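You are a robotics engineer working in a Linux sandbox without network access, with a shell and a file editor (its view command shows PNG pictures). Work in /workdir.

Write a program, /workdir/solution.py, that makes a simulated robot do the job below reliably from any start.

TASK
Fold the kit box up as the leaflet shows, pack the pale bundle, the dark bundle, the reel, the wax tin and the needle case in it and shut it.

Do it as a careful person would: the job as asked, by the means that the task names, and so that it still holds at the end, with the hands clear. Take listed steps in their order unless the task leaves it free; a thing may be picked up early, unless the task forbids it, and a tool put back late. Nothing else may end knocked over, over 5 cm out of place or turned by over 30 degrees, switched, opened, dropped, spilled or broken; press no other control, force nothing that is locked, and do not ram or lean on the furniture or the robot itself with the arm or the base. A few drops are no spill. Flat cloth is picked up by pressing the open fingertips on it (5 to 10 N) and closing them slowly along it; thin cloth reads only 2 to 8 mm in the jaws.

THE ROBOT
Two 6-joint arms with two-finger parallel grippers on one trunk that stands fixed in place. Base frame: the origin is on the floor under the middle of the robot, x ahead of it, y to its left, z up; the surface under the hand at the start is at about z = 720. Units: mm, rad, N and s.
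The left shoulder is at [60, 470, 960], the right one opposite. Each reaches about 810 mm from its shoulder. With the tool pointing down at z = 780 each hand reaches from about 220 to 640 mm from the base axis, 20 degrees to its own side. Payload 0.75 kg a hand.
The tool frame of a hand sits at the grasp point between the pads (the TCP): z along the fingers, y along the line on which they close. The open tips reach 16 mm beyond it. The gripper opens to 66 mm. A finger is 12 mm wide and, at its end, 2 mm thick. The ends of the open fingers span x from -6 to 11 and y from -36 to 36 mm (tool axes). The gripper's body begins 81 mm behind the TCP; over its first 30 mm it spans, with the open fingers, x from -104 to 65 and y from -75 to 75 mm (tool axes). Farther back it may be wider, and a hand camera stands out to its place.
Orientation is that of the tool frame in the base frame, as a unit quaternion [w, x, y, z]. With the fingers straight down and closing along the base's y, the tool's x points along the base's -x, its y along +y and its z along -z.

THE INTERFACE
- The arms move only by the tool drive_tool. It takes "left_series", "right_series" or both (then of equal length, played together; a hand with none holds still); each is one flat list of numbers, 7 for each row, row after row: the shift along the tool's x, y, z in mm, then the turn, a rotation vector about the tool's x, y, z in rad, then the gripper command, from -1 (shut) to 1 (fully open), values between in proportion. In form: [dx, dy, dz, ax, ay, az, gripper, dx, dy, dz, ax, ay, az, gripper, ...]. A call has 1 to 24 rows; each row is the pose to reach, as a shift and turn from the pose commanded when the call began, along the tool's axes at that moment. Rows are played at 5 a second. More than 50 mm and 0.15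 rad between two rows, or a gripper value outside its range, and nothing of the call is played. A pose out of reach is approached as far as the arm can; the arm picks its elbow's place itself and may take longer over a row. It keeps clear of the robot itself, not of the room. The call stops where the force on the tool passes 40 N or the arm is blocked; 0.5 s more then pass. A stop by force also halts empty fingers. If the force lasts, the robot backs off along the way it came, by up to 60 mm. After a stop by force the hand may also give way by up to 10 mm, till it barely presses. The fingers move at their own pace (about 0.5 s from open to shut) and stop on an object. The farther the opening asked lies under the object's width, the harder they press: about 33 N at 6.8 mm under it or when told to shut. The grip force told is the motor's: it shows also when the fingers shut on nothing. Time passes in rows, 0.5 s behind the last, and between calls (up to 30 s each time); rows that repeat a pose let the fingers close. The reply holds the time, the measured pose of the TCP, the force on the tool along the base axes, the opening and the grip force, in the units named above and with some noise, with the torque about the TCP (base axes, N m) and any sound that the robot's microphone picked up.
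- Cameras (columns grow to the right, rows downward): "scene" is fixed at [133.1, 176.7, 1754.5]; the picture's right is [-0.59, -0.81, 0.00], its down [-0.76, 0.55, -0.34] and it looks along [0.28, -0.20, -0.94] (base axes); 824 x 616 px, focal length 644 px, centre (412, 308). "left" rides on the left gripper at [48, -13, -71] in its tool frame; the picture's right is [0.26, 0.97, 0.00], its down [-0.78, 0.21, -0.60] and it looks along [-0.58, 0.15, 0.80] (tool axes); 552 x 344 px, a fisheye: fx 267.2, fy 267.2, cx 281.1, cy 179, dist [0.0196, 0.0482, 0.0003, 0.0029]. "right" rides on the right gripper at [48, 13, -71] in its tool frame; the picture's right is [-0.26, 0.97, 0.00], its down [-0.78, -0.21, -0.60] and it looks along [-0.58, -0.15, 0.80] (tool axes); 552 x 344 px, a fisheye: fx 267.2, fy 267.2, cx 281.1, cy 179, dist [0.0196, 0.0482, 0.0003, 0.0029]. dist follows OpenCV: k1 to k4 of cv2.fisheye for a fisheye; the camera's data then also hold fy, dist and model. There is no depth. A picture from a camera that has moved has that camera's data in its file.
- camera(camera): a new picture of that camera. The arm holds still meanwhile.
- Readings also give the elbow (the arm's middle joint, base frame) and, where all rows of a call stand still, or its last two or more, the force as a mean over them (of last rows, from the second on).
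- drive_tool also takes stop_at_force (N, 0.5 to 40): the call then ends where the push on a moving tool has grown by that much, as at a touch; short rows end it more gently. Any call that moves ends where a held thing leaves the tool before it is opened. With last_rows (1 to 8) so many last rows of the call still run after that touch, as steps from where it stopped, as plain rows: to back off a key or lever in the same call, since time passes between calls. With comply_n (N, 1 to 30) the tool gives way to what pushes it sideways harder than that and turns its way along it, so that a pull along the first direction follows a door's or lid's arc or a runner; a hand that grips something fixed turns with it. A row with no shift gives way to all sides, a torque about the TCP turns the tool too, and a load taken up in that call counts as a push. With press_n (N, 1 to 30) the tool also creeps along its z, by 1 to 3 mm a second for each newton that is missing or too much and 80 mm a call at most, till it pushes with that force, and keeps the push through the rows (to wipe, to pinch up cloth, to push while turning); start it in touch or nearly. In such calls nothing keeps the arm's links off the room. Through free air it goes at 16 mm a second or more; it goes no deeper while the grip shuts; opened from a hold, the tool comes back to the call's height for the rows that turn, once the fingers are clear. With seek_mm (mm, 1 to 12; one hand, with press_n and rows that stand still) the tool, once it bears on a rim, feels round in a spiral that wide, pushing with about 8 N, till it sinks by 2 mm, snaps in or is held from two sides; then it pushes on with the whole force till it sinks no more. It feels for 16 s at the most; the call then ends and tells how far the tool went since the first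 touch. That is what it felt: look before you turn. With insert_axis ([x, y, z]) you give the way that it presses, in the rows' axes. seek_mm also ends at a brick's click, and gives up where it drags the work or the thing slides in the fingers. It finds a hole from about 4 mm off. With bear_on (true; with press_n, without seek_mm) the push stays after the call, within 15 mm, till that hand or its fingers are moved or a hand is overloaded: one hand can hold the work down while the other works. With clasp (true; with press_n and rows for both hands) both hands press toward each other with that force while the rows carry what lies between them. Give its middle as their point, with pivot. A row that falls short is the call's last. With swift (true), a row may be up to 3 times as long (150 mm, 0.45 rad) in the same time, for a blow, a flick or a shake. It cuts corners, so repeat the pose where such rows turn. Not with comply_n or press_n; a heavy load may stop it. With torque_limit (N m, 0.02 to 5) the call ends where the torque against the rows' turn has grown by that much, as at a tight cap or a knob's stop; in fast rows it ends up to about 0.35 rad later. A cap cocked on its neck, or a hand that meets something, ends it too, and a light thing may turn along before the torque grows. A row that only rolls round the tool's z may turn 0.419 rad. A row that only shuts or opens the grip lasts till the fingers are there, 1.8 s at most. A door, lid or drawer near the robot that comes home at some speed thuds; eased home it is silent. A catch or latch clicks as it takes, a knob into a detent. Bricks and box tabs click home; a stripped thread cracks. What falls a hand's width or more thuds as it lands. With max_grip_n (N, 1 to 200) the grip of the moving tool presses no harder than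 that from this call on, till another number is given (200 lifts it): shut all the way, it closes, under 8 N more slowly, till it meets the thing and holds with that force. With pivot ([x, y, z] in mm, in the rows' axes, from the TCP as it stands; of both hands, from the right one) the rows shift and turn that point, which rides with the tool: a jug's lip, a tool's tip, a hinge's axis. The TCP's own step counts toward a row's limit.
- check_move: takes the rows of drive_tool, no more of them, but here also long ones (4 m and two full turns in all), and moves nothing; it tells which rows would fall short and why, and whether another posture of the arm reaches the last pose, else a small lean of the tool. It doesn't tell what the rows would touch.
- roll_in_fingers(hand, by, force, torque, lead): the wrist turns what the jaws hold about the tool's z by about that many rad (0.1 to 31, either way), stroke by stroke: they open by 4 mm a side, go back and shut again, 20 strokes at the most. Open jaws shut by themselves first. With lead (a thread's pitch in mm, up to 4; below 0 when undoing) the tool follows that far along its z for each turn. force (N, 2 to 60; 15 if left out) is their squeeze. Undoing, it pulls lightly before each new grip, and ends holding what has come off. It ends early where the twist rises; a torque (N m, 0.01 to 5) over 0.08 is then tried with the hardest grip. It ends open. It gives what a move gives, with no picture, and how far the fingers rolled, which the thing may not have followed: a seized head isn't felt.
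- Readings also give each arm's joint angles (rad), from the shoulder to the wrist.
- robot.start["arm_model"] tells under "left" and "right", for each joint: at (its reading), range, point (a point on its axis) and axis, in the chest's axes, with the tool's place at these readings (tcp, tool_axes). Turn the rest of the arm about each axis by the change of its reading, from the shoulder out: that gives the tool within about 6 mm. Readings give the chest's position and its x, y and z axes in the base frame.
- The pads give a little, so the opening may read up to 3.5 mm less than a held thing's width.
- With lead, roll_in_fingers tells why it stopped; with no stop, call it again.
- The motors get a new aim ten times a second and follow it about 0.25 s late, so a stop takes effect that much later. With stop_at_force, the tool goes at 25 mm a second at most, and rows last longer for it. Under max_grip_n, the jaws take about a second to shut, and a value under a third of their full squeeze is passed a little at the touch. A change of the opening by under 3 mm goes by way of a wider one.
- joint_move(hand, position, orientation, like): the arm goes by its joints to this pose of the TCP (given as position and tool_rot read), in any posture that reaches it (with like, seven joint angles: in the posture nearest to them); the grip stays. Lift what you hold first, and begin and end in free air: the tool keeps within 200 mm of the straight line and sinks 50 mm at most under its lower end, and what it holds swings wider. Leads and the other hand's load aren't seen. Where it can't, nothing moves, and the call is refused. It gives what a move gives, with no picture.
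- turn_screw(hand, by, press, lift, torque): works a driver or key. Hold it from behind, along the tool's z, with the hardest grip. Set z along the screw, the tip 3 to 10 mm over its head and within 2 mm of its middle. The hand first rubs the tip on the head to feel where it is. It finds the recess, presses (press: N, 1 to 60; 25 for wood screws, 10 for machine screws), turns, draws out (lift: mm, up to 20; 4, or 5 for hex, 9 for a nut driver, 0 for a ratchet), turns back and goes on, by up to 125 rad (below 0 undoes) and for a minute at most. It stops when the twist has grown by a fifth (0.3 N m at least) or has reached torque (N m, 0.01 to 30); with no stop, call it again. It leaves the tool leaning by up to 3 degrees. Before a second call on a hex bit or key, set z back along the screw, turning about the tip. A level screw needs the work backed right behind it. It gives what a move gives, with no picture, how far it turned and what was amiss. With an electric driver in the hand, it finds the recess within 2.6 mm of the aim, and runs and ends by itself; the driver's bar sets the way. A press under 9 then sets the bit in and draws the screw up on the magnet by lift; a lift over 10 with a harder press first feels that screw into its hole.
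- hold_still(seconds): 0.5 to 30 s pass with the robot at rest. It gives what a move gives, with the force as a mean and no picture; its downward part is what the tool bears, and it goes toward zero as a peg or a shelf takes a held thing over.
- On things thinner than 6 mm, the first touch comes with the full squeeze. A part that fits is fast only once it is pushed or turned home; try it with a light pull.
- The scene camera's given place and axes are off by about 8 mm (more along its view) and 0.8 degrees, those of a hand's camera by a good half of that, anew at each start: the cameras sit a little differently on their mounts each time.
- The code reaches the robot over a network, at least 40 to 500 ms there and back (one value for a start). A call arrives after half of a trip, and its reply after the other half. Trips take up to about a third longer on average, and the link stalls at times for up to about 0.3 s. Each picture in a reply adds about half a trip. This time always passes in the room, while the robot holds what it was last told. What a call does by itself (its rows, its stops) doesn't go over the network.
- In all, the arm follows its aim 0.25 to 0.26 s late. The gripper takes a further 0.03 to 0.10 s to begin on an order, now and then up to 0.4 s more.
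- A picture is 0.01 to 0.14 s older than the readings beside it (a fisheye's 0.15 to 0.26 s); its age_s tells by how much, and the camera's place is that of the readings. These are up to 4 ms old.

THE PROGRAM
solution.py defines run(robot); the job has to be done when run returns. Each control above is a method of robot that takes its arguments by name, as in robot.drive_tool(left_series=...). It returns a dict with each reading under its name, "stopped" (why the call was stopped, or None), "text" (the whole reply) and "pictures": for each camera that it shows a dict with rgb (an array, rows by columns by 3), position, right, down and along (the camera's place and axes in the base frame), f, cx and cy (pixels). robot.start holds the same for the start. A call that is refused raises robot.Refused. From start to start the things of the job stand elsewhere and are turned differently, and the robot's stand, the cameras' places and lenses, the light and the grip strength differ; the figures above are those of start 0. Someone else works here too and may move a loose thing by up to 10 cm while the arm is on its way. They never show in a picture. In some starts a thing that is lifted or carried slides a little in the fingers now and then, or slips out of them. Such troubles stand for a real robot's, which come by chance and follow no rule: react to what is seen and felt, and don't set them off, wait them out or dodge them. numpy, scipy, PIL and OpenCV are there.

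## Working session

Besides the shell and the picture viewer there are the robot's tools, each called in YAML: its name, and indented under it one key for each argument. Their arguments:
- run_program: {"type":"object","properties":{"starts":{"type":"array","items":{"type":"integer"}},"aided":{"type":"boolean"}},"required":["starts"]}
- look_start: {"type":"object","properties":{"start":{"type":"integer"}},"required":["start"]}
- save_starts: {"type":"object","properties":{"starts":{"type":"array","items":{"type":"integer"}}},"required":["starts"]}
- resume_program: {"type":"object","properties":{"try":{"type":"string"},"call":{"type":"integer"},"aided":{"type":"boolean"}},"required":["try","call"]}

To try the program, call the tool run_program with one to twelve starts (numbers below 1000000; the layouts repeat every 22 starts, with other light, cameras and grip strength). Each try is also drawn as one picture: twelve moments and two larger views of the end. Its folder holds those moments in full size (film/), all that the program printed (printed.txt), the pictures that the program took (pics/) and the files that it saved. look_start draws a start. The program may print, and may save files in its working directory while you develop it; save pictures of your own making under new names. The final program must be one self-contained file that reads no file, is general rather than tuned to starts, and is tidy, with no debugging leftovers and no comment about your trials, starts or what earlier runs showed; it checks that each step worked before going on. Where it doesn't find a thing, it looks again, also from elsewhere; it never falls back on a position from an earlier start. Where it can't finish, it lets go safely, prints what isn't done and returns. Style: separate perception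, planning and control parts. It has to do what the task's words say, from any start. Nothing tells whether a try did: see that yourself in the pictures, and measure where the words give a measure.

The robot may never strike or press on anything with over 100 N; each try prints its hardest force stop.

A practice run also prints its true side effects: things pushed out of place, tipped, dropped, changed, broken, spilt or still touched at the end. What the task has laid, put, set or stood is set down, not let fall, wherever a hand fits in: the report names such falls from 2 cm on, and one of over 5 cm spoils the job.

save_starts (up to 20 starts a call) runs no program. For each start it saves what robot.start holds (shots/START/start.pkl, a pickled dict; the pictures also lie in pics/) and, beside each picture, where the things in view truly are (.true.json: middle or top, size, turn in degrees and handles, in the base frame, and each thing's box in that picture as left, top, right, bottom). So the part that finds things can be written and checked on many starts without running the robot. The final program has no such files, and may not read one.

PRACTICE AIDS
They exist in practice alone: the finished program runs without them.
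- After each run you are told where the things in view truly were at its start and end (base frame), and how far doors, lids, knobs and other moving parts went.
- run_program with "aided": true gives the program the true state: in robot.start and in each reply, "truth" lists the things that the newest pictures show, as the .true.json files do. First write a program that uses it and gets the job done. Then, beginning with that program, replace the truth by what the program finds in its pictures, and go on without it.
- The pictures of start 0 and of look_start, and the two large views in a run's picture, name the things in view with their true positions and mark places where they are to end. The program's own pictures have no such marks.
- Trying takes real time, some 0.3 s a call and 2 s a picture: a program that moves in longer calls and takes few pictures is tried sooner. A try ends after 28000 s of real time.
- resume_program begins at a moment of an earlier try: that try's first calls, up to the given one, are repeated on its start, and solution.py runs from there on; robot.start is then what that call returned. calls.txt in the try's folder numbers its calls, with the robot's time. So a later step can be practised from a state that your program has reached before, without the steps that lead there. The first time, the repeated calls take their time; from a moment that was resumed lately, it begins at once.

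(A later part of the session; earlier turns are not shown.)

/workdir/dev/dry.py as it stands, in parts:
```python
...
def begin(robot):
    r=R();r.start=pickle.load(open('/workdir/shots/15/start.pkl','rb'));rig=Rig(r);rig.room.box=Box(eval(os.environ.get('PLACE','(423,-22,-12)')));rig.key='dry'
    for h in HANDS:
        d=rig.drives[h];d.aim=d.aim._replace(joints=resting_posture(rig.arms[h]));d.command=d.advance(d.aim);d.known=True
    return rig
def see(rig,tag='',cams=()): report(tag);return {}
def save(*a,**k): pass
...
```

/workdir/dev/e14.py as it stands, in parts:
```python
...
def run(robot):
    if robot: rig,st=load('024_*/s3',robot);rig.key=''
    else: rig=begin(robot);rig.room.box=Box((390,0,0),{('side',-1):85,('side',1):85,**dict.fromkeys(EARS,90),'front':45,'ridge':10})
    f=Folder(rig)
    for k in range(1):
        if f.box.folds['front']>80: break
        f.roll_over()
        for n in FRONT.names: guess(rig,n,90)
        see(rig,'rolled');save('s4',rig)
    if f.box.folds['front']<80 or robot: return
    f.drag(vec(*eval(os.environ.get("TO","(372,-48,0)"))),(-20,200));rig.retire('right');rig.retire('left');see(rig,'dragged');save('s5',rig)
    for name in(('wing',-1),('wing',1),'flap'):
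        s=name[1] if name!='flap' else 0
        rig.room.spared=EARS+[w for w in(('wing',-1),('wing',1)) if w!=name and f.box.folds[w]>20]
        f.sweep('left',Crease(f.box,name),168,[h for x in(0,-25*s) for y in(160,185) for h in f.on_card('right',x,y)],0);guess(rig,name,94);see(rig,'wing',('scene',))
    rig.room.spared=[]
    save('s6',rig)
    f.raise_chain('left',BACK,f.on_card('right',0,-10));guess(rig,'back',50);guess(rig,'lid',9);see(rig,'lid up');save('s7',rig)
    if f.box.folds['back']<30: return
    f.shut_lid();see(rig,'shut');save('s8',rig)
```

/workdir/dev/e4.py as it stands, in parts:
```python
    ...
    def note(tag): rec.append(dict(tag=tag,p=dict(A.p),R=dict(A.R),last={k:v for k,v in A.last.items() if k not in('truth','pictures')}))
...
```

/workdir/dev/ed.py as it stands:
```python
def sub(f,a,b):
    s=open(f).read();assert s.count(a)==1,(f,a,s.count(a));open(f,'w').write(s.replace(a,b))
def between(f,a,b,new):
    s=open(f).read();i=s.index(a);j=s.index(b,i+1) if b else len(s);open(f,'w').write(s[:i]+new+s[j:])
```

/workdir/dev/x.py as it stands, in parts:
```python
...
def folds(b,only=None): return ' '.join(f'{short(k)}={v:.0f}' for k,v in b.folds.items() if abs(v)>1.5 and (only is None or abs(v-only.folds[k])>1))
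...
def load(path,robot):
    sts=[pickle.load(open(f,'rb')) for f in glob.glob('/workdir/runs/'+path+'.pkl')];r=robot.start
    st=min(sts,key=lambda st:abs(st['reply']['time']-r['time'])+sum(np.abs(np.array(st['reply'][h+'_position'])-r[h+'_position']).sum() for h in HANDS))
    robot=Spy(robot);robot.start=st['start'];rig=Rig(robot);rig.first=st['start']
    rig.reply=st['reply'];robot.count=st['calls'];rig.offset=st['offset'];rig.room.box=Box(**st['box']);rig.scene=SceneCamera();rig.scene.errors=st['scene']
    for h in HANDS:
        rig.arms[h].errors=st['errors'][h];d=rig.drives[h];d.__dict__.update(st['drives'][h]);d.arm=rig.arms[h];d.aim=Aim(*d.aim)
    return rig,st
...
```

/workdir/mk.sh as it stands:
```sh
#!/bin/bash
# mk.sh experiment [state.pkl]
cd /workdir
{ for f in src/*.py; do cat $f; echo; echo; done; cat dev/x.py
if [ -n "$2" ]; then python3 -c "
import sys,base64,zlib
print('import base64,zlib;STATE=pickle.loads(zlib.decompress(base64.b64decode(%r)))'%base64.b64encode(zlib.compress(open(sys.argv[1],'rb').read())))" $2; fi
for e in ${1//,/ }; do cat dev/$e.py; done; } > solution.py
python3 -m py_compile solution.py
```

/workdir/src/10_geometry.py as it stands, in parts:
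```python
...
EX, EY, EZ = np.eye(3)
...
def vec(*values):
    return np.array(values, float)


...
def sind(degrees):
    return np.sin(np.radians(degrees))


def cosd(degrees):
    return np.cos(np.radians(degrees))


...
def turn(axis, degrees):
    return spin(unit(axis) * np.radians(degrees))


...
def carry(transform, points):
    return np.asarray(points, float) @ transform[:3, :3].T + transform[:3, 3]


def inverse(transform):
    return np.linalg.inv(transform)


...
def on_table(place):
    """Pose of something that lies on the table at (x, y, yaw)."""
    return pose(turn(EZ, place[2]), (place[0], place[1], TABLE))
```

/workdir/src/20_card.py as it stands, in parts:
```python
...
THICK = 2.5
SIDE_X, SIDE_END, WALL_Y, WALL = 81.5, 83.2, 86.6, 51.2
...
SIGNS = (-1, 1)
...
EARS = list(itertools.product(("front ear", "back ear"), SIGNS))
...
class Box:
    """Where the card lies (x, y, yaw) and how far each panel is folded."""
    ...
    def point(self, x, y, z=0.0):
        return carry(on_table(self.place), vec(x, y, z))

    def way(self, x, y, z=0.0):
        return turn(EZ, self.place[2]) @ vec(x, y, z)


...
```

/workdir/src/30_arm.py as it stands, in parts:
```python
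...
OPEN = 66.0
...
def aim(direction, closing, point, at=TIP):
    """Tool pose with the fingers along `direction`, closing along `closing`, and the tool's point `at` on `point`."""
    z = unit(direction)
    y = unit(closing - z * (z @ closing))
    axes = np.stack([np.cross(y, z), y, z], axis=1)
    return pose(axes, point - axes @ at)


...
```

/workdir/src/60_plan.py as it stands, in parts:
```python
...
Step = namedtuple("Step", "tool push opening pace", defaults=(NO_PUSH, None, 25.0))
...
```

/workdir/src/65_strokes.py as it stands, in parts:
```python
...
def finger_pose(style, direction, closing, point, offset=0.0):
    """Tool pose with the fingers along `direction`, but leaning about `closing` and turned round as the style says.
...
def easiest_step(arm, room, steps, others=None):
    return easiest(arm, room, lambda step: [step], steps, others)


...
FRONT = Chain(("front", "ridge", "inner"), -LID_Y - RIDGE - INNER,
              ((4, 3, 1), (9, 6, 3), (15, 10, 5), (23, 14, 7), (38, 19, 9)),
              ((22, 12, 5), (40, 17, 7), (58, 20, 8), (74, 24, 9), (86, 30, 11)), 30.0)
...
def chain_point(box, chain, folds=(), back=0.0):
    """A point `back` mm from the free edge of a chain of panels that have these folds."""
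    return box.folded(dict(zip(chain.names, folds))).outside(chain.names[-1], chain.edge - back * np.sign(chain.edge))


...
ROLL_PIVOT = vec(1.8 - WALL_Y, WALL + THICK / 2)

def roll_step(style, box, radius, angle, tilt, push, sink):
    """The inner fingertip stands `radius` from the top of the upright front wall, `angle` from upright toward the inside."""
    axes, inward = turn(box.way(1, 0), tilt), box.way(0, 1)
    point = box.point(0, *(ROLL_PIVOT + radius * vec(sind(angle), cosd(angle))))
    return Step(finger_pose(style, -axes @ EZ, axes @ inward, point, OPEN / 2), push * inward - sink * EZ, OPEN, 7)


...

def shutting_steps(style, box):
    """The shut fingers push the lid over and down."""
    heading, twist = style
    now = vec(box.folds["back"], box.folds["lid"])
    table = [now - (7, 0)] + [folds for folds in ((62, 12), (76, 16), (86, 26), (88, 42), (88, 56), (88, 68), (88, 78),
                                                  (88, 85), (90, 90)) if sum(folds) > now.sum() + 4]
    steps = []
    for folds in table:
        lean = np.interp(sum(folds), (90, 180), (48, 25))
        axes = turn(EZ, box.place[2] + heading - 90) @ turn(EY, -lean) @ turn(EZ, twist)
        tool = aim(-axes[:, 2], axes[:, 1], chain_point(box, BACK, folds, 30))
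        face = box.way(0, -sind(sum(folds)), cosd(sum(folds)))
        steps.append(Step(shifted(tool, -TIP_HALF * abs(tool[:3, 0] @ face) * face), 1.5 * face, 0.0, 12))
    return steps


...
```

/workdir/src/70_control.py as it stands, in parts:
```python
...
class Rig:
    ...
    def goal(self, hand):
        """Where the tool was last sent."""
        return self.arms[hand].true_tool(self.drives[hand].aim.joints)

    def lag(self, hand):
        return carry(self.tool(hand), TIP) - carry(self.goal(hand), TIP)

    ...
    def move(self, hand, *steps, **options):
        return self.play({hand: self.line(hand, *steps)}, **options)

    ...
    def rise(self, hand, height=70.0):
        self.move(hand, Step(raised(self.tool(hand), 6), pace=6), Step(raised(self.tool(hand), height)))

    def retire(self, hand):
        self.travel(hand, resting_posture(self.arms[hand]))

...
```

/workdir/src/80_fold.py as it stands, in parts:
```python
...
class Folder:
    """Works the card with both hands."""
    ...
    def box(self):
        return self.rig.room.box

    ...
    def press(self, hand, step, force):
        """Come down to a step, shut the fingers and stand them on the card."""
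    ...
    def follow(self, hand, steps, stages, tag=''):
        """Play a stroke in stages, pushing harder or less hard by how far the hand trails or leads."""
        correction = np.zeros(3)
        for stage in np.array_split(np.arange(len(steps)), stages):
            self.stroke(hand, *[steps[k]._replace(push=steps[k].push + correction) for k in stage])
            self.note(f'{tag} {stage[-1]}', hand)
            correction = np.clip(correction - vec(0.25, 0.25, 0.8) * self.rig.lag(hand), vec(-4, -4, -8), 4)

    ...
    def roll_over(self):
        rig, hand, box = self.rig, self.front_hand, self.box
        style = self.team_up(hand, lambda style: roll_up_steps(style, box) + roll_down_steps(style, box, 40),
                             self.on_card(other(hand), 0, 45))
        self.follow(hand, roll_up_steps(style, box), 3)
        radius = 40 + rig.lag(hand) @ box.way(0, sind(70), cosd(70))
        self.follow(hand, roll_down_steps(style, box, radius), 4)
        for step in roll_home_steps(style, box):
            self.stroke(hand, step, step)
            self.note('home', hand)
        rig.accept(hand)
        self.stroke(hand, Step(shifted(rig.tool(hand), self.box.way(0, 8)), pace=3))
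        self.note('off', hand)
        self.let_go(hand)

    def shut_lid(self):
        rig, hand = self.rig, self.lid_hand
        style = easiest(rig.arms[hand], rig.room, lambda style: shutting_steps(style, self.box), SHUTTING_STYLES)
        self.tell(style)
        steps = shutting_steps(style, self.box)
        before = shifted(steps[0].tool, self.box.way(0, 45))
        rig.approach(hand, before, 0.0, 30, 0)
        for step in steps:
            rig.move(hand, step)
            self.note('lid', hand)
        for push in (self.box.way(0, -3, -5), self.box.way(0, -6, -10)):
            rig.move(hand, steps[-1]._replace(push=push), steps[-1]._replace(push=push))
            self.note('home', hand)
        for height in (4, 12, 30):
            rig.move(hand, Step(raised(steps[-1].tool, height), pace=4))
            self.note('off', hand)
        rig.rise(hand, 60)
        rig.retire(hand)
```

resume_program:
  try: "024_start13"
  call: 491
  aided: true

```text
start 13: the program ran to its end; ended at 824 s after 53 calls; force stops 0; side effects: none; picture: runs/030_start13/film.png
truly, at the start (base frame, mm): kit box middle [479.0, -29.0, 721.0], turned 11.0 degrees; pale bundle middle [573.0, 300.0, 732.0], turned -73.0 degrees; kit box inside top [479.0, -27.0, 723.0], turned 11.0 degrees; dark bundle middle [463.0, 393.0, 732.0], turned -102.0 degrees; reel middle [625.0, -388.0, 732.0], turned 42.0 degrees; wax tin middle [649.0, -262.0, 730.0], turned -130.0 degrees; needle case middle [340.0, -301.0, 729.0], turned -179.0 degrees; kit box inner wall middle [512.0, -195.0, 721.0], turned to -0.0 degrees (shut 90.0, open 0.0); kit box wall top middle [506.0, -168.0, 721.0], turned to -0.0 degrees (shut 90.0, open 0.0); kit box left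 front ear middle [396.0, -160.0, 721.0], turned to -0.0 degrees (shut 90.0, open 0.0); kit box front wall middle [501.0, -139.0, 721.0], turned to -0.0 degrees (shut 90.0, open 0.0); kit box left back ear middle [353.0, 60.0, 721.0], turned to 0.0 degrees (shut 90.0, open 0.0); kit box left lid wing middle [342.0, 171.0, 721.0], turned to 0.0 degrees (shut 90.0, open 0.0); kit box right front ear middle [606.0, -119.0, 721.0], turned to -0.0 degrees (shut 90.0, open 0.0); kit box back wall middle [458.0, 81.0, 721.0], turned to -0.0 degrees (shut 90.0, open 0.0); kit box lid middle [437.0, 186.0, 721.0], turned to 0.0 degrees (shut 90.0, open 0.0)
truly, at the end (base frame, mm): kit box middle [399.0, -10.0, 721.0], turned 2.0 degrees; pale bundle middle [573.0, 300.0, 732.0], turned -73.0 degrees; kit box inside top [399.0, -9.0, 723.0], turned 2.0 degrees; dark bundle middle [463.0, 393.0, 732.0], turned -102.0 degrees; reel middle [625.0, -388.0, 732.0], turned 42.0 degrees; wax tin middle [649.0, -262.0, 730.0], turned -130.0 degrees; needle case middle [340.0, -301.0, 729.0], turned -179.0 degrees; kit box lid flap middle [387.0, 311.0, 721.0], turned to 0.0 degrees (shut 90.0, open 0.0); kit box left lid wing middle [294.0, 208.0, 722.0], turned to 0.1 degrees (shut 90.0, open 0.0); kit box lid middle [391.0, 209.0, 722.0], turned to -0.1 degrees (shut 90.0, open 0.0); kit box right lid wing middle [487.0, 216.0, 722.0], turned to 0.0 degrees (shut 90.0, open 0.0); kit box wall top middle [404.0, -128.0, 764.0], turned to 55.2 degrees (shut 90.0, open 0.0); gift tray middle [450.0, 585.0, 734.0], turned -90.0 degrees; pale slat middle [463.0, -606.0, 748.0], turned -90.0 degrees; kit box inner wall middle [403.0, -107.0, 783.0], turned to 36.6 degrees (shut 90.0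, open 0.0); kit box front wall middle [403.0, -113.0, 741.0], turned to 50.7 degrees (shut 90.0, open 0.0)
truly, parts that move: kit box inner wall turns from 90 (shut) to 0 (open) degrees: -0 at the start, -0 to 65 on the way, 36.6 at the end; kit box wall top turns from 90 (shut) to 0 (open) degrees: -0 at the start, -0 to 96.4 on the way, 55.2 at the end; kit box left front ear turns from 90 (shut) to 0 (open) degrees: -0 at the start, -0 to 107.9 on the way, 89.6 at the end; kit box front wall turns from 90 (shut) to 0 (open) degrees: -0 at the start, -0 to 92.3 on the way, 50.7 at the end; kit box left back ear turns from 90 (shut) to 0 (open) degrees: 0 at the start, 0 to 92 on the way, 92 at the end; kit box left lid wing turns from 90 (shut) to 0 (open) degrees: 0 at the start, 0 to 0.1 on the way, 0.1 at the end; kit box right front ear turns from 90 (shut) to 0 (open) degrees: -0 at the start, -0 to 108.3 on the way, 88.1 at the end; kit box back wall turns from 90 (shut) to 0 (open) degrees: -0 at the start, -0 to 0.2 on the way, 0.1 at the end
```

```bash
cd /workdir && cat $(ls -d runs/* | tail -1)/log.txt | cut -c1-200
```

```text
   Style(lean=-5, flip=1) 34.0
   1       r [   3.6 -139.7   77.2] lag [-1.1  0.7  0.1] F [-7 -6  1] w 65.8 | holder [ 0.2 -0.1 -0.1] #505 front=74
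   3       r [  6.  -92.8  69.6] lag [ 1.3 -4.1 -0.6] F [-7 -8  4] w 65.5 | holder [ 0.3 -0.1 -0.1] #507 ridge=32 inner=12 front=92 feR=108 feL=108
   4       r [  6.  -83.2  56. ] lag [ 1.3 -4.5 -0.3] F [-6 -9  6] w 65.5 | holder [ 0.3 -0.1 -0.1] #509 ridge=57 inner=12 front=92 feR=108 feL=108
   1       r [  5.5 -83.9  41. ] lag [0.8 2.1 2.6] F [-3 -5  7] w 66.0 | holder [ 0.3 -0.2 -0.1] #511 ridge=85 front=88 inner=14 feR=103 feL=101 sR=90
   2       r [  6.3 -85.4  39.3] lag [ 1.5  6.4 10.1] F [-6 -6 17] w 66.0 | holder [ 0.5 -0.2 -0.1] #513 ridge=90 front=88 inner=17 feR=101 feL=99 sR=92
   3       r [   1.1 -101.2   19.7] lag [-3.6 -2.5 -6.8] F [-2  0  7] w 66.0 | holder [ 0.4 -0.3 -0.1] #515 front=89 ridge=96 inner=63 feL=90 sR=91
   4       r [   1.1 -101.1   23.2] lag [-3.6  1.2 -3.2] F [-4 -2  3] w 66.0 | holder [ 0.4 -0.3 -0.1] #517 front=89 ridge=96 inner=63 feL=90 sR=91
  home     r [   1.5 -102.7   27.4] lag [-3.2  2.1  2.6] F [ 5 14 -7] w 66.0 | holder [ 0.5 -0.5  0. ] #519 ridge=96 front=89 inner=64 feL=90 sR=91
  home     r [   1.9 -106.    34.2] lag [-2.8  3.1  5.7] F [ 7 22 -8] w 66.0 | holder [ 0.8 -0.9 -0.1] #521 ridge=95 front=89 inner=65 feL=90 sR=91
  home     r [   1.5 -107.7   37.1] lag [-3.2  4.6  7.3] F [ 3 20 -8] w 66.1 | holder [ 0.9 -1.4  0. ] #523 ridge=95 front=89 inner=65 feL=90 sR=91
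  home     r [   2.9 -107.6   35.6] lag [-1.8  4.5  6.8] F [-5  6 10] w 66.0 | holder [ 1.  -1.3 -0.3] #525 ridge=95 front=89 inner=65 feL=90 sR=91
  home     r [   3.9 -105.4   29.7] lag [-0.9  6.5  7. ] F [-6  6 14] w 66.0 | holder [ 1.  -1.3 -0.2] #527 ridge=95 front=89 inner=65 feL=90 sR=91
  home     r [   4.3 -104.3   25.7] lag [-0.4  8.   9.2] F [ 0 11 16] w 66.0 | holder [ 1.  -1.4 -0.2] #529 ridge=95 front=89 inner=65 feL=90 sR=91
  off      r [  2.2 -92.7  27.5] lag [-2.1  3.5  1.8] F [-6 -7  3] w 66.0 | holder [ 1.  -1.3 -0.3] #531 ridge=89 front=88 inner=53 feL=90 sR=89
## measure t=812 call 534 [409.6  -3.2   2.6] front=51 ridge=55 inner=37 sL=83 feL=90 beL=92 sR=83 feR=88 beR=89
## measure t=818 call 538 [409.6  -2.9   2.6] front=51 ridge=55 inner=37 sL=91 feL=90 beL=92 sR=83 feR=88 beR=89
## rolled t=824 call 544 [409.6  -2.7   2.6] front=51 ridge=55 inner=37 sL=91 feL=90 beL=92 sR=83 feR=88 beR=89
saved s4 after call 544
```

```bash
cd /workdir && python3 - <<'E'
exec(open('dev/ed.py').read())
between('src/65_strokes.py','def roll_step','def shutting_steps','''def round_ridge(radius, angle):
    """Place (y, z) at this distance from the top of the upright front wall, `angle` from upright toward the inside."""
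    return ROLL_PIVOT + radius * vec(sind(angle), cosd(angle))


def roll_step(style, box, place, tilt, push, sink):
    """The open hand with its inner fingertip at a place (y, z) in the box."""
    axes, inward = turn(box.way(1, 0), tilt), box.way(0, 1)
    tool = finger_pose(style, -axes @ EZ, axes @ inward, box.point(0, *place), OPEN / 2)
    return Step(tool, push * inward - sink * EZ, OPEN, 7)


def roll_up_steps(style, box):
    """The inner finger stands the front wall up and leans the inner wall over; sliding toward the ridge spares the ears."""
    start = carry(inverse(on_table(box.place)), chain_point(box, FRONT, back=14))[1:] - (20, 0)
    rows = ((47, -35, 1, 0), (45, 8, 1, 0), (42, 43, 0, 1), (39.5, 66, 0, 2))
    return [roll_step(style, box, start, 18, 0, 0)] + [
        roll_step(style, box, round_ridge(radius, angle), 18, push, sink) for radius, angle, push, sink in rows]


def roll_down_steps(style, box, radius):
    """The finger takes the inner wall past the ears and goes down along it to its edge."""
    rows = ((round_ridge(radius - 3, 83), 18, 0, 3), (round_ridge(radius - 4.5, 100), 16, 0, 4),
            (round_ridge(radius - 4.5, 124), 10, -1, 4), ((-61, 22), 2, -2, 4), ((-61, 10), -4, -2, 3),
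            ((-61, THICK), -4, -2, 4))
    return [roll_step(style, box, *row) for row in rows]


def roll_home_steps(style, box):
    """The finger pushes the inner wall's edge along the floor till the tabs drop into their slots."""
    rows = ((-63, 3.5, 6), (-70, 4, 11), (-76, 4.5, 12), (-79.4, 4.5, 12), (-79.4, 4.5, 6))
    return [roll_step(style, box, (y, z), -4, -push, 0) for y, z, push in rows]


''')
sub('src/80_fold.py','''radius = 40 + rig.lag(hand) @ box.way(0, sind(70), cosd(70))
        self.follow(hand, roll_down_steps(style, box, radius), 4)''','''radius = 39.5 + rig.lag(hand) @ box.way(0, sind(66), cosd(66))
        self.follow(hand, roll_down_steps(style, box, radius), 6)''')
E
python3 dev/dry.py e14 -v 2>&1 | head -18 | cut -c1-150; ./mk.sh e14
```

```text
   Style(lean=-5, flip=1) 34.0
   1         {'step': 0.68, 'marginl': (0.35, 1), 'hands': 139, 'rooml': 29, 'marginr': (0.33, 4), 'roomr': 66} t=14
   3         {'step': 0.14, 'marginr': (0.42, 4), 'hands': 87, 'roomr': 63, 'marginl': (0.35, 1), 'rooml': 29} t=17
   4         {'step': 0.12, 'marginr': (0.42, 4), 'hands': 79, 'roomr': 47, 'marginl': (0.35, 1), 'rooml': 29} t=18
   0         {'step': 0.24, 'marginr': (0.4, 4), 'hands': 79, 'roomr': 36, 'marginl': (0.35, 1), 'rooml': 29} t=19
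   1         {'step': 0.13, 'marginr': (0.4, 4), 'hands': 78, 'roomr': 30, 'marginl': (0.35, 1), 'rooml': 29} t=20
   2         {'step': 0.36, 'marginr': (0.45, 4), 'hands': 71, 'roomr': 28, 'marginl': (0.35, 1), 'rooml': 29} t=21
   3         {'step': 0.48, 'marginr': (0.41, 1), 'hands': 62, 'roomr': 29, 'marginl': (0.35, 1), 'rooml': 29} t=22
   4         {'step': 0.34, 'marginr': (0.34, 1), 'hands': 56, 'roomr': 28, 'marginl': (0.35, 1), 'rooml': 29} t=24
   5         {'step': 0.09, 'marginr': (0.33, 1), 'hands': 57, 'roomr': 20, 'marginl': (0.35, 1), 'rooml': 29} t=25
  home       {'step': 0.43, 'marginr': (0.33, 1), 'hands': 60, 'roomr': 21, 'marginl': (0.35, 1), 'rooml': 29} t=26
  home       {'step': 0.24, 'marginr': (0.34, 1), 'hands': 63, 'roomr': 21, 'marginl': (0.35, 1), 'rooml': 29} t=27
  home       {'step': 0.18, 'marginr': (0.36, 1), 'hands': 70, 'roomr': 22, 'marginl': (0.35, 1), 'rooml': 29} t=28
  home       {'step': 0.07, 'marginr': (0.37, 1), 'hands': 73, 'roomr': 21, 'marginl': (0.35, 1), 'rooml': 29} t=30
  home       {'step': 0.42, 'marginr': (0.37, 1), 'hands': 73, 'roomr': 21, 'marginl': (0.35, 1), 'rooml': 29} t=31
  off        {'step': 0.28, 'marginr': (0.35, 1), 'hands': 66, 'roomr': 22, 'marginl': (0.35, 1), 'rooml': 29} t=32
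rolled       {'step': 0.66, 'marginr': (0.36, 1), 'hands': 61, 'roomr': 25, 'marginl': (0.36, 1), 'rooml': 31} t=42
dragged      {'step': 0.69, 'marginr': (0.28, 1), 'hands': 97, 'roomr': 34, 'marginl': (0.36, 4), 'rooml': 59} t=74
```

resume_program:
  try: "024_start13"
  call: 491
  aided: true

```text
start 13: the program ran to its end; ended at 826 s after 55 calls; force stops 0; side effects: none; picture: runs/031_start13/film.png
truly, at the start (base frame, mm): kit box middle [479.0, -29.0, 721.0], turned 11.0 degrees; pale bundle middle [573.0, 300.0, 732.0], turned -73.0 degrees; kit box inside top [479.0, -27.0, 723.0], turned 11.0 degrees; dark bundle middle [463.0, 393.0, 732.0], turned -102.0 degrees; reel middle [625.0, -388.0, 732.0], turned 42.0 degrees; wax tin middle [649.0, -262.0, 730.0], turned -130.0 degrees; needle case middle [340.0, -301.0, 729.0], turned -179.0 degrees; kit box inner wall middle [512.0, -195.0, 721.0], turned to -0.0 degrees (shut 90.0, open 0.0); kit box wall top middle [506.0, -168.0, 721.0], turned to -0.0 degrees (shut 90.0, open 0.0); kit box left front ear middle [396.0, -160.0, 721.0], turned to -0.0 degrees (shut 90.0, open 0.0); kit box front wall middle [501.0, -139.0, 721.0], turned to -0.0 degrees (shut 90.0, open 0.0); kit box left back ear middle [353.0, 60.0, 721.0], turned to 0.0 degrees (shut 90.0, open 0.0); kit box left lid wing middle [342.0, 171.0, 721.0], turned to 0.0 degrees (shut 90.0, open 0.0); kit box right front ear middle [606.0, -119.0, 721.0], turned to -0.0 degrees (shut 90.0, open 0.0); kit box back wall middle [458.0, 81.0, 721.0], turned to -0.0 degrees (shut 90.0, open 0.0); kit box lid middle [437.0, 186.0, 721.0], turned to 0.0 degrees (shut 90.0, open 0.0)
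truly, at the end (base frame, mm): kit box middle [396.0, -9.0, 721.0], turned 1.0 degrees; pale bundle middle [573.0, 300.0, 732.0], turned -73.0 degrees; kit box inside top [396.0, -8.0, 723.0], turned 1.0 degrees; dark bundle middle [463.0, 393.0, 732.0], turned -102.0 degrees; reel middle [625.0, -388.0, 732.0], turned 42.0 degrees; wax tin middle [649.0, -262.0, 730.0], turned -130.0 degrees; needle case middle [340.0, -301.0, 729.0], turned -179.0 degrees; kit box lid flap middle [389.0, 312.0, 722.0], turned to 0.0 degrees (shut 90.0, open 0.0); kit box left lid wing middle [295.0, 211.0, 722.0], turned to 0.1 degrees (shut 90.0, open 0.0); kit box lid middle [391.0, 210.0, 721.0], turned to 0.0 degrees (shut 90.0, open 0.0); kit box right lid wing middle [488.0, 215.0, 722.0], turned to 0.0 degrees (shut 90.0, open 0.0); gift tray middle [450.0, 585.0, 734.0], turned -90.0 degrees; pale slat middle [463.0, -606.0, 748.0], turned -90.0 degrees; kit box wall top middle [398.0, -93.0, 773.0], turned to 77.6 degrees (shut 90.0, open 0.0); kit box back wall middle [394.0, 103.0, 721.0], turned to -0.0 degrees (shut 90.0, open 0.0); kit box front wall middle [398.0, -96.0, 747.0], turned to 89.6 degrees (shut 90.0, open 0.0)
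truly, parts that move: kit box inner wall turns from 90 (shut) to 0 (open) degrees: -0 at the start, -0 to 108.6 on the way, 101.4 at the end; kit box wall top turns from 90 (shut) to 0 (open) degrees: -0 at the start, -0 to 97.7 on the way, 77.6 at the end; kit box left front ear turns from 90 (shut) to 0 (open) degrees: -0 at the start, -0 to 104.2 on the way, 89.6 at the end; kit box front wall turns from 90 (shut) to 0 (open) degrees: -0 at the start, -0 to 91.9 on the way, 89.6 at the end; kit box left back ear turns from 90 (shut) to 0 (open) degrees: 0 at the start, 0 to 92 on the way, 92 at the end; kit box left lid wing turns from 90 (shut) to 0 (open) degrees: 0 at the start, 0 to 0.1 on the way, 0.1 at the end; kit box right front ear turns from 90 (shut) to 0 (open) degrees: -0 at the start, -0 to 104.5 on the way, 89.6 at the end; kit box back wall turns from 90 (shut) to 0 (open) degrees: -0 at the start, -0 to 0.2 on the way, -0 at the end
```

```bash
cd /workdir && cat $(ls -d runs/* | tail -1)/log.txt | cut -c1-200
```

```text
   Style(lean=-5, flip=1) 34.0
   1       r [   4.4 -141.7   82.4] lag [-0.3  1.5  1.3] F [-5 -5  3] w 65.8 | holder [ 0.3 -0.1  0.1] #505 ridge=12 front=72
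   3       r [  6.6 -91.4  73.6] lag [ 1.9 -3.7  0.2] F [-7 -8  5] w 65.7 | holder [ 0.4 -0.1  0.1] #507 inner=12 ridge=30 front=92 feR=104 feL=104
   4       r [  5.9 -82.1  60.7] lag [ 1.2 -1.9  2. ] F [-4 -6  6] w 66.0 | holder [ 0.4 -0.1  0.1] #509 ridge=52 inner=12 front=92 feR=104 feL=104
   0       r [  5.5 -81.1  50.2] lag [ 0.7 -0.1  3.2] F [ 0 -2  7] w 66.0 | holder [ 0.4 -0.1  0.1] #511 ridge=69 inner=14 front=89 feR=100 feL=99
   1       r [  5.6 -83.1  38.6] lag [ 0.8 -0.   0.7] F [-2 -4  6] w 66.0 | holder [ 0.4 -0.1  0.1] #513 ridge=91 front=86 inner=14 feR=96 feL=95 sR=90
   2       r [  5.4 -87.1  31.3] lag [0.6 2.  3.3] F [-4 -4 10] w 66.0 | holder [ 0.4 -0.2  0.1] #515 ridge=86 front=86 inner=38 feR=94 sR=92
   3       r [  0.6 -97.5  16.4] lag [-4.1 -3.5 -4.8] F [-5 -5  6] w 66.0 | holder [ 0.3 -0.2  0.1] #517 front=89 ridge=98 inner=60 feL=90 sR=91
   4       r [  2.7 -93.7  11.6] lag [-2.   0.1 -1.1] F [-7 -6  5] w 66.0 | holder [ 0.4 -0.3  0.1] #519 front=89 inner=59 ridge=97 feL=90 sR=91
   5       r [  3.4 -93.9   4.7] lag [-1.4 -0.1 -0.6] F [-9 -7  8] w 65.8 | holder [ 0.4 -0.3 -0. ] #521 front=89 inner=60 ridge=97 feL=90 sR=91
  home     r [  2.1 -95.8   5.4] lag [-2.7  0.  -0.8] F [ 11  20 -10] w 66.0 | holder [ 0.2 -0.8  0.1] #523 front=89 inner=63 ridge=96 feL=90 sR=91
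  home     r [  -0.6 -105.3    7.4] lag [-5.3 -2.4  0.7] F [ 7 21 -6] w 66.0 | holder [-0.5 -2.1  0.4] #525 front=89 inner=93 ridge=77 feL=90 sR=90
  home     r [   0.5 -114.9    7.5] lag [-4.3 -6.   0.3] F [ 6 20 -6] w 66.0 | holder [-0.4 -2.3  0.4] #527 front=90 inner=108 ridge=72 feL=90 sR=88
  home     r [   0.4 -115.1    7.4] lag [-4.3 -2.8  0.2] F [ 7 23 -7] w 66.1 | holder [-0.4 -2.3  0.4] #529 front=90 inner=108 ridge=72 feL=90 sR=88
  home     r [   0.5 -114.8    6.7] lag [-4.2 -2.5 -0.5] F [ 2 11 -7] w 66.0 | holder [-0.3 -2.3  0.3] #531 front=90 inner=108 ridge=72 feL=90 sR=88
  off      r [  -0.6 -105.1    7.8] lag [-1.1  1.7  1.1] F [-8 -7  2] w 65.9 | holder [-0.2 -2.3  0.2] #533 front=90 inner=102 ridge=77 feL=90 sR=89
## measure t=813 call 536 [407.9  -4.4   1.6] front=90 ridge=77 inner=102 sL=83 feL=90 beL=92 sR=89 feR=90 beR=89
## measure t=819 call 540 [406.5  -1.7   1.7] front=90 ridge=78 inner=101 sL=91 feL=90 beL=92 sR=89 feR=90 beR=89
## rolled t=825 call 546 [406.5  -1.9   1.6] front=90 ridge=78 inner=101 sL=91 feL=90 beL=92 sR=89 feR=90 beR=89
saved s4 after call 546
```

```bash
cd /workdir && python3 - <<'E'
exec(open('dev/ed.py').read())
sub('src/65_strokes.py','def shutting_steps','''def ridge_poses(box):
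    """Poses in which the shut fingertips stand across the ridge."""
    point = box.point(0, 3.5 - WALL_Y, WALL + THICK)
    return [Step(aim(box.way(sind(lean), 0, -cosd(lean)), box.way(flip, 0), point), opening=0.0)
            for lean in range(-30, 31, 10) for flip in SIGNS]


def shutting_steps''')
sub('src/80_fold.py','    def shut_lid','''    def seat_tabs(self):
        rig, hand = self.rig, self.front_hand
        self.press(hand, easiest_step(rig.arms[hand], rig.room, ridge_poses(self.box)), 12)
        self.note('ridge', hand)
        for force in (18, 24):
            rig.move(hand, *[Step(rig.goal(hand), -force * EZ)] * 2)
            self.note('ridge', hand)
        rig.rise(hand)
        rig.retire(hand)

    def shut_lid''')
between('dev/e14.py',"    if robot: rig","    f.drag",'''    if robot: rig,st=load('031_*/s4',robot);rig.key=''
    else: rig=begin(robot);rig.room.box=Box((390,0,0),{('side',-1):90,('side',1):90,**dict.fromkeys(EARS,90),'front':90,'ridge':80,'inner':100})
    f=Folder(rig)
    f.seat_tabs();see(rig,'seated');save('s4',rig)
    if f.box.folds['front']<80: return
''')
E
python3 dev/dry.py e14 2>&1 | cut -c1-150; ./mk.sh e14
```

```text
seated       {'step': 0.7, 'marginr': (0.51, 1), 'hands': 273, 'roomr': 68} t=16
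dragged      {'step': 0.73, 'marginr': (0.28, 1), 'hands': 97, 'roomr': 32, 'marginl': (0.36, 4), 'rooml': 59} t=48
   Style(lean=35, flip=1) 34.0
   offset 1.5000000000002842 4.547473508864641e-13
wing         {'step': 0.68, 'marginr': (0.14, 1), 'hands': 27, 'roomr': 21, 'marginl': (0.18, 4), 'rooml': 10} t=96
   Style(lean=-20, flip=-1) 34.0
   offset 1.499999999999602 -2.2737367544323206e-13
wing         {'step': 0.69, 'marginr': (0.14, 1), 'hands': 49, 'roomr': 21, 'marginl': (0.36, 1), 'rooml': 46} t=143
   Style(lean=20, flip=1) 34.0
   offset 1.5000000000001137 1.1368683772161603e-13
wing         {'step': 0.67, 'marginr': (0.14, 1), 'hands': 47, 'roomr': 21, 'marginl': (0.44, 1), 'rooml': 46} t=186
   Style(lean=-35, flip=-1) 44.0
   offset 1.5000000000000853 2.2737367544323206e-13
lid up       {'step': 0.71, 'marginr': (0.37, 1), 'hands': 69, 'roomr': 1, 'marginl': (0.19, 4), 'rooml': 11} t=246
   (15, 0)
shut         {'step': 0.72, 'marginl': (0.2, 1), 'hands': 155, 'rooml': 0} t=280
```

resume_program:
  try: "031_start13"
  call: 546
  aided: true

```text
start 13: the program ran to its end; ended at 1189 s after 287 calls; force stops 0; side effects: none; picture: runs/032_start13/film.png
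truly, at the start (base frame, mm): kit box middle [479.0, -29.0, 721.0], turned 11.0 degrees; pale bundle middle [573.0, 300.0, 732.0], turned -73.0 degrees; kit box inside top [479.0, -27.0, 723.0], turned 11.0 degrees; dark bundle middle [463.0, 393.0, 732.0], turned -102.0 degrees; reel middle [625.0, -388.0, 732.0], turned 42.0 degrees; wax tin middle [649.0, -262.0, 730.0], turned -130.0 degrees; needle case middle [340.0, -301.0, 729.0], turned -179.0 degrees; kit box inner wall middle [512.0, -195.0, 721.0], turned to -0.0 degrees (shut 90.0, open 0.0); kit box wall top middle [506.0, -168.0, 721.0], turned to -0.0 degrees (shut 90.0, open 0.0); kit box left front ear middle [396.0, -160.0, 721.0], turned to -0.0 degrees (shut 90.0, open 0.0); kit box front wall middle [501.0, -139.0, 721.0], turned to -0.0 degrees (shut 90.0, open 0.0); kit box left back ear middle [353.0, 60.0, 721.0], turned to 0.0 degrees (shut 90.0, open 0.0); kit box left lid wing middle [342.0, 171.0, 721.0], turned to 0.0 degrees (shut 90.0, open 0.0); kit box right front ear middle [606.0, -119.0, 721.0], turned to -0.0 degrees (shut 90.0, open 0.0); kit box back wall middle [458.0, 81.0, 721.0], turned to -0.0 degrees (shut 90.0, open 0.0); kit box lid middle [437.0, 186.0, 721.0], turned to 0.0 degrees (shut 90.0, open 0.0)
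truly, at the end (base frame, mm): kit box middle [381.0, -66.0, 721.0], turned 0.0 degrees; pale bundle middle [573.0, 300.0, 732.0], turned -73.0 degrees; kit box inside top [381.0, -64.0, 723.0], turned 0.0 degrees; dark bundle middle [463.0, 393.0, 732.0], turned -102.0 degrees; reel middle [625.0, -388.0, 732.0], turned 42.0 degrees; wax tin middle [649.0, -262.0, 730.0], turned -130.0 degrees; needle case middle [340.0, -301.0, 729.0], turned -179.0 degrees; kit box lid flap middle [383.0, 233.0, 750.0], turned to 92.5 degrees (shut 90.0, open 0.0); kit box wall top middle [380.0, -149.0, 772.0], turned to 94.3 degrees (shut 90.0, open 0.0); kit box left lid wing middle [286.0, 158.0, 727.0], turned to 0.4 degrees (shut 90.0, open 0.0); kit box front wall middle [380.0, -152.0, 747.0], turned to 89.5 degrees (shut 90.0, open 0.0); kit box lid middle [383.0, 154.0, 727.0], turned to -3.0 degrees (shut 90.0, open 0.0); kit box inner wall middle [380.0, -145.0, 747.0], turned to 84.9 degrees (shut 90.0, open 0.0); pale slat middle [463.0, -606.0, 748.0], turned -90.0 degrees; kit box right front ear middle [433.0, -149.0, 747.0], turned to 89.6 degrees (shut 90.0, open 0.0); gift tray middle [450.0, 585.0, 734.0], turned -90.0 degrees
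truly, parts that move: kit box inner wall turns from 90 (shut) to 0 (open) degrees: -0 at the start, -0 to 108.6 on the way, 84.9 at the end; kit box wall top turns from 90 (shut) to 0 (open) degrees: -0 at the start, -0 to 97.7 on the way, 94.3 at the end; kit box left front ear turns from 90 (shut) to 0 (open) degrees: -0 at the start, -0 to 104.2 on the way, 89.6 at the end; kit box front wall turns from 90 (shut) to 0 (open) degrees: -0 at the start, -0 to 91.9 on the way, 89.5 at the end; kit box left back ear turns from 90 (shut) to 0 (open) degrees: 0 at the start, 0 to 92 on the way, 91.7 at the end; kit box left lid wing turns from 90 (shut) to 0 (open) degrees: 0 at the start, 0 to 0.4 on the way, 0.4 at the end; kit box right front ear turns from 90 (shut) to 0 (open) degrees: -0 at the start, -0 to 104.5 on the way, 89.6 at the end; kit box back wall turns from 90 (shut) to 0 (open) degrees: -0 at the start, -2 to 5.5 on the way, 4.3 at the end
```

```bash
cd /workdir && cat $(ls -d runs/* | tail -1)/log.txt | cut -c1-200
```

```text
   !! 552 drive_tool ['heard: click, click']
  ridge    r [ -0.9 -84.   53.7] lag [-0.   0.5 -0.2] F [ 4  4 16] w 0.0 #554 ridge=85 inner=95
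  ridge    r [ -1.  -84.7  53.6] lag [-0.1 -0.1 -0.3] F [ 4  4 19] w 0.0 #556 ridge=87 inner=92
  ridge    r [ -1.  -85.   53.2] lag [-0.1 -0.5 -0.7] F [ 2  2 25] w 0.0 #558 ridge=90 inner=89
## seated t=847 call 565 [405.9  -3.9   1.4] front=89 ridge=90 inner=101 sL=91 feL=90 beL=92 sR=89 feR=90 beR=89
saved s4 after call 565
## dragged t=891 call 592 [377.2 -43.2  -0. ] front=89 ridge=90 inner=89 sL=91 feL=90 beL=92 sR=89 feR=90 beR=89
saved s5 after call 592
   Style(lean=35, flip=1) 34.0
  down     l [-94.2 218.3   6.1] lag [-0.3  2.2 -0.1] F [-8 12 27] w 66.0 | holder [ 0.5 -0.3 -0.1] #604 
  shove    l [-93.9 218.8   5.5] lag [-1.2  0.5 -0.5] F [-17   9  24] w 66.1 | holder [ 0.8 -0.4 -0.3] #606 
  shove    l [-93.4 219.4   5. ] lag [-1.   0.5 -0.5] F [-19   7  22] w 66.1 | holder [ 0.7 -0.7 -0.4] #608 
  shove    l [-93.4 220.4   4.5] lag [-1.5  1.  -0.5] F [-22   6  19] w 66.1 | holder [ 0.7 -0.7 -0.4] #610 
   offset 5.398237379556339 -1.689373559326441
  lifted   l [-67.1 227.9  34.7] lag [15.9  7.5  1. ] F [-1  0 -6] w 65.8 | holder [ 0.8 -0.5  0. ] #612 
## measure t=923 call 615 [375.3 -42.7  -1.3] front=89 ridge=90 inner=89 sL=91 feL=90 beL=92 sR=89 feR=90 beR=89
  down     l [-97.6 216.3   5.7] lag [-0.9  2.7 -0.5] F [-8 10 25] w 66.0 | holder [ 1.  -0.4  0.1] #617 
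  shove    l [-97.4 216.3   5.6] lag [-1.3 -0.  -0.1] F [-16   9  26] w 66.1 | holder [ 1.2 -0.6 -0.1] #619 
  shove    l [-97.1 216.6   5.3] lag [-1.2  0.3 -0.3] F [-19  12  30] w 66.1 | holder [ 1.3 -0.8 -0.3] #621 
  shove    l [-96.9 217.4   4.8] lag [-1.3  0.7 -0.4] F [-22   8  23] w 66.1 | holder [ 1.2 -0.8 -0.3] #623 
   offset 6.111633295468701 -1.3303834183230947
  lifted   l [-71.  224.5  34.5] lag [15.5  6.8  0.5] F [-1  1 -6] w 65.8 | holder [ 1.  -0.4  0.1] #625 
## measure t=934 call 628 [373.7 -42.3  -2. ] front=89 ridge=90 inner=89 sL=91 feL=90 beL=92 sR=89 feR=90 beR=89
  down     l [-99.3 216.    1.5] lag [-1.7  3.8 -4.7] F [-6  5 14] w 65.7 | holder [ 1.  -0.4  0.2] #630 
  shove    l [-99.3 215.8   1.4] lag [-1.5 -0.2 -0.1] F [-17   2  13] w 65.7 | holder [ 1.  -0.7  0. ] #632 
  shove    l [-99.  215.8   1.2] lag [-1.3 -0.1 -0.1] F [-19   4  18] w 66.0 | holder [ 1.1 -0.9 -0.2] #634 
  shove    l [-99.  215.7   1.2] lag [-1.5 -0.1 -0. ] F [-23   6  22] w 66.0 | holder [ 0.8 -1.  -0.2] #636 
   offset 7.24525618384402 -4.956467786216422
  lifted   l [-73.2 223.2  31.5] lag [15.4  7.1  1.1] F [-2  0 -8] w 65.8 | holder [ 0.3 -0.9  0.1] #638 
## measure t=945 call 641 [373.5 -42.4  -2. ] front=89 ridge=90 inner=89 sL=91 feL=90 beL=92 sR=89 feR=90 beR=89
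## measure t=948 call 644 [373.5 -42.4  -2. ] front=89 ridge=90 inner=89 sL=91 feL=90 beL=92 sR=89 feR=90 beR=89
## measure t=956 call 648 [373.2 -43.2  -2. ] front=89 ridge=90 inner=89 sL=91 feL=90 beL=92 sR=89 feR=90 beR=89
## wing t=960 call 650 [373.1 -43.2  -2. ] front=89 ridge=90 inner=89 sL=91 feL=90 beL=92 sR=89 feR=90 beR=89
   Style(lean=-20, flip=-1) 34.0
  down     l [ 94.1 216.9   4.7] lag [ 0.2  1.4 -0.3] F [-11   6  16] w 64.7 | holder [-0.1 -0.8  0.2] #662 
  shove    l [ 86.8 218.1   5.3] lag [-5.8  1.2  0.5] F [16 -3 -1] w 66.0 | holder [-0.4 -0.5  0.4] #664 
  shove    l [ 80.6 221.3   5.6] lag [-4.7  3.2  0.3] F [20 -3 -2] w 66.0 | holder [-2.8 -1.   0.3] #666 
  shove    l [ 75.2 224.3   7.3] lag [-3.9  3.   1.6] F [20 -3  0] w 66.0 | holder [-4.4  0.2  0.2] #668 
   offset -12.66075014820524 2.2107070515065743
  lifted   l [ 44.  215.8  30.8] lag [-20.8  -8.5  -5.9] F [ 9 -4 -6] w 65.8 | holder [-3.9  0.1 -0. ] #670 
## measure t=993 call 673 [385.  -42.5   4.2] front=89 ridge=90 inner=89 sL=91 feL=90 beL=92 sR=89 feR=90 beR=89
  down     l [103.3 207.8   4.9] lag [-1.2  3.5 -0.1] F [-12   8  21] w 64.5 | holder [-3.8  0.4 -0.3] #675 
  shove    l [ 96.6 208.8   5.2] lag [-5.2  0.8  0.2] F [13 -3  2] w 66.0 | holder [-4.   0.8  0. ] #677 
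  shove    l [ 87.4 209.5   6. ] lag [-7.7  0.6  0.8] F [18 -5  0] w 66.0 | holder [-4.   0.9  0.1] #679 
  shove    l [ 76.6 209.6   9.5] lag [-9.4 -0.1  3.5] F [12 -1  5] w 66.0 | holder [-3.7  0.8  0.2] #681 
   offset -22.32877988398401 4.446632001001035
  lifted   l [ 43.3 204.   33.8] lag [-23.   -6.7  -5.2] F [ 9 -7 -6] w 65.8 | holder [-3.6  0.7  0.2] #683 
## measure t=1004 call 686 [385.2 -42.5   4.1] front=89 ridge=90 inner=89 sL=91 feL=90 beL=92 sR=89 feR=90 beR=89
  down     l [102.2 209.5   5.1] lag [-1.9  5.   0. ] F [-7  6 20] w 64.3 | holder [-3.3  0.3 -0. ] #688 
  shove    l [ 95.6 210.7   5.6] lag [-5.2  1.   0.5] F [13 -3  2] w 66.0 | holder [-3.6  0.8  0.2] #690 
  shove    l [ 87.4 211.7   6.5] lag [-6.7  0.8  0.8] F [18 -4 -2] w 66.0 | holder [-3.6  0.8  0.3] #692 
  shove    l [ 76.7 211.4  10. ] lag [-9.2 -0.5  3.5] F [12 -1  8] w 66.0 | holder [-3.6  0.9  0.2] #694 
   offset -22.015825527689447 4.904424489659959
  lifted   l [ 42.9 206.2  33.6] lag [-23.5  -6.3  -5.8] F [ 9 -6 -6] w 65.8 | holder [-3.1  0.7  0.2] #696 
## measure t=1015 call 699 [385.7 -42.5   4.1] front=89 ridge=90 inner=89 sL=91 feL=90 beL=92 sR=89 feR=90 beR=89
## measure t=1017 call 702 [385.7 -42.5   4.1] front=89 ridge=90 inner=89 sL=91 feL=90 beL=92 sR=89 feR=90 beR=89
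## measure t=1025 call 706 [385.2 -43.1   4.1] front=89 ridge=90 inner=89 sL=91 feL=90 beL=92 sR=89 feR=90 beR=89
## wing t=1029 call 708 [385.2 -43.2   4.1] front=89 ridge=90 inner=89 sL=91 feL=90 beL=92 sR=89 feR=90 beR=89
   Style(lean=20, flip=1) 34.0
  down     l [ -4.  315.8   4.8] lag [ 0.5 -0.1 -0.3] F [-8  5 18] w 65.7 | holder [ 0.3 -0.3  0.2] #720 
  shove    l [ -3.3 315.7   4.5] lag [ 0.6  1.4 -0.3] F [-1 13 16] w 66.0 | holder [ 0.3 -0.4  0. ] #722 
  shove    l [ -2.6 314.7   4.2] lag [ 0.7  0.4 -0.2] F [-1 16 17] w 66.0 | holder [ 0.4 -0.4 -0.1] #724 
  shove    l [ -2.3 310.4   4.5] lag [ 0.4 -2.8  0.3] F [-3 16 14] w 66.0 | holder [ 0.4 -0.4 -0.1] #726 
   offset 0.4338844155768917 -0.5693033216280128
  lifted   l [ -8.2 284.2  34.3] lag [ -6.  -16.2   1.4] F [-2 -1 -6] w 65.8 | holder [ 0.2 -0.5  0.2] #728 flap=6
## measure t=1060 call 731 [385.3 -42.7   3.9] front=89 ridge=90 inner=89 flap=6 sL=91 feL=90 beL=92 sR=89 feR=90 beR=89
  down     l [ -4.1 317.    4.6] lag [ 1.6  1.8 -0.5] F [-7  5 20] w 65.9 | holder [ 0.5 -0.4  0. ] #733 
  shove    l [ -3.5 315.4   4.7] lag [ 0.6 -0.1  0.1] F [-5 13 15] w 66.0 | holder [ 0.5 -0.5 -0.2] #735 
  shove    l [ -3.  312.7   4.7] lag [ 0.5 -1.3  0.1] F [-4 16 18] w 66.0 | holder [ 0.5 -0.5 -0.2] #737 
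  shove    l [ -2.4 309.7   4.9] lag [ 0.6 -1.4  0.2] F [-3 18 15] w 66.0 | holder [ 0.5 -0.6 -0.3] #739 
   offset 0.46479443877643173 -0.17369688375197256
  lifted   l [ -4.6 295.8  32.8] lag [-2.3 -4.3 -0.5] F [-3  8 -5] w 66.0 | holder [ 0.4 -0.6 -0.1] #741 flap=48
## measure t=1071 call 744 [385.  -42.6   3.8] front=89 ridge=90 inner=89 flap=20 sL=91 feL=90 beL=92 sR=89 feR=90 beR=89
   2       l [ -5.7 295.1  25.1] lag [ 0.1 -0.2 -0.6] F [-2  6 -6] w 66.0 | holder [ 0.4 -0.8 -0.1] #747 flap=48
   5       l [ -5.1 279.9  33.2] lag [ 0.6 -2.1 -1.6] F [-6  9  0] w 42.6 | holder [ 0.3 -0.8  0. ] #749 flap=89
   8       l [ -5.3 268.8  27.8] lag [ 0.3 -0.7 -1.4] F [-8  8  4] w 27.0 | holder [ 0.3 -0.8 -0.1] #751 flap=129
   11      l [ -5.2 258.1  12. ] lag [ 0.4  2.6 -0.3] F [-6  4  7] w 26.5 | holder [ 0.3 -0.9 -0. ] #753 flap=168
   14      l [ -5.1 257.8  10.5] lag [ 0.5  2.4 -1.8] F [-8  5  6] w 26.7 | holder [ 0.3 -0.9  0.1] #755 flap=170
## measure t=1086 call 759 [384.8 -42.9   3.7] front=89 ridge=90 inner=89 flap=93 sL=91 feL=90 beL=92 sR=89 feR=90 beR=89
## measure t=1091 call 763 [384.7 -43.8   3.9] front=89 ridge=90 inner=89 flap=93 sL=91 feL=90 beL=92 sR=89 feR=90 beR=89
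## wing t=1095 call 765 [384.6 -44.    3.8] front=89 ridge=90 inner=89 flap=93 sL=91 feL=90 beL=92 sR=89 feR=90 beR=89
saved s6 after call 765
   Style(lean=-30, flip=-1) 44.0
  down     l [  3.4 276.3   5.6] lag [-0.7  1.1 -0.2] F [-8  8 21] w 65.9 | holder [ 4.5 -2.3 -1.6] #782 inner=85 lid=-3 ridge=95 tilt 4
  shove    l [  3.  276.    5.2] lag [-0.4  1.2 -0.4] F [-7 16 20] w 66.0 | holder [ 4.2 -1.9 -1.3] #784 inner=84 lid=-2 ridge=95 tilt 3
  shove    l [  2.3 275.5   4.8] lag [-0.6  0.9 -0.3] F [-9 22 25] w 66.1 | holder [ 4.1 -1.3 -1.1] #786 inner=84 ridge=95 tilt 3
  shove    l [  1.7 274.9   4.7] lag [-0.6  0.9 -0.1] F [-7 22 25] w 66.0 | holder [ 3.9 -1.1 -1.1] #788 inner=84 ridge=95 tilt 2
   offset 5.579461520294184 -1.0877112957900863
  lifted   l [ -3.3 212.2 146.6] lag [-5.1 -8.6 -0.1] F [ 0  0 -6] w 65.6 | holder [ 3.6 -1.1 -1. ] #790 inner=85 ridge=95 tilt 1
## measure t=1137 call 793 [391.6 -52.2   1.9] front=90 ridge=95 inner=85 flap=93 sL=91 feL=90 beL=92 sR=90 feR=90 beR=89
  down     l [  2.4 277.1   5.7] lag [-2.6  1.8 -0.2] F [-15  11  30] w 66.0 | holder [ 4.3 -1.6 -1.3] #795  tilt 1
  shove    l [  1.7 276.9   5.4] lag [-0.8  1.3 -0.2] F [-8 15 20] w 66.0 | holder [ 3.9 -1.4 -1.2] #797  tilt 1
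  shove    l [  0.5 276.8   4.9] lag [-1.2  1.4 -0.5] F [-10  23  24] w 66.1 | holder [ 3.7 -1.5 -1.3] #799  tilt 1
  shove    l [  0.  274.5   4.7] lag [-0.5 -0.8 -0.2] F [-7 22 22] w 66.0 | holder [ 4.  -0.4 -0.7] #801 
   offset 5.317528297439738 -1.1417490277146953
  lifted   l [ -4.9 215.3 145.9] lag [-3.8 -5.1 -0.7] F [ 1  1 -7] w 65.8 | holder [ 3.8 -1.  -0.9] #803 lid=15
## measure t=1153 call 806 [391.8 -53.    1.8] front=90 ridge=94 inner=85 lid=-2 flap=93 sL=91 feL=90 beL=92 sR=90 feR=90 beR=89
  down     l [  5.3 277.    5.2] lag [ 0.2  1.6 -0.6] F [-10  10  22] w 66.0 | holder [ 4.2 -1.3 -1.4] #808 
  shove    l [  4.8 276.9   5. ] lag [-0.6  1.5 -0.2] F [-7 17 20] w 66.0 | holder [ 4.1 -1.2 -1.5] #810 
  shove    l [  4.2 276.4   4.8] lag [-0.6  0.9 -0.2] F [-7 20 24] w 66.0 | holder [ 4.  -0.8 -1.3] #812 
  shove    l [  3.4 274.7   4.7] lag [-0.8 -0.2 -0. ] F [-9 22 22] w 66.0 | holder [ 4.2 -0.8 -0.8] #814 
   offset 5.412527749796637 -1.0872126650995142
  lifted   l [ -1.1 214.7 146.8] lag [-3.4 -6.   0.1] F [ 0  1 -7] w 65.8 | holder [ 3.8 -1.5 -1.1] #816 lid=12
## measure t=1169 call 819 [391.8 -53.6   2. ] front=90 ridge=94 inner=85 lid=-3 flap=93 sL=91 feL=90 beL=92 sR=90 feR=90 beR=89
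## measure t=1172 call 822 [391.9 -53.2   2. ] front=90 ridge=94 inner=85 lid=-3 flap=93 sL=91 feL=90 beL=92 sR=90 feR=90 beR=89
## measure t=1183 call 827 [391.7 -58.1  -0.1] front=90 ridge=94 inner=85 back=4 lid=-3 flap=93 sL=91 feL=90 beL=92 sR=90 feR=90 beR=89
## lid up t=1189 call 833 [391.7 -58.2  -0.3] front=90 ridge=94 inner=85 back=4 lid=-3 flap=92 sL=91 feL=90 beL=92 sR=90 feR=90 beR=89
saved s7 after call 833
```

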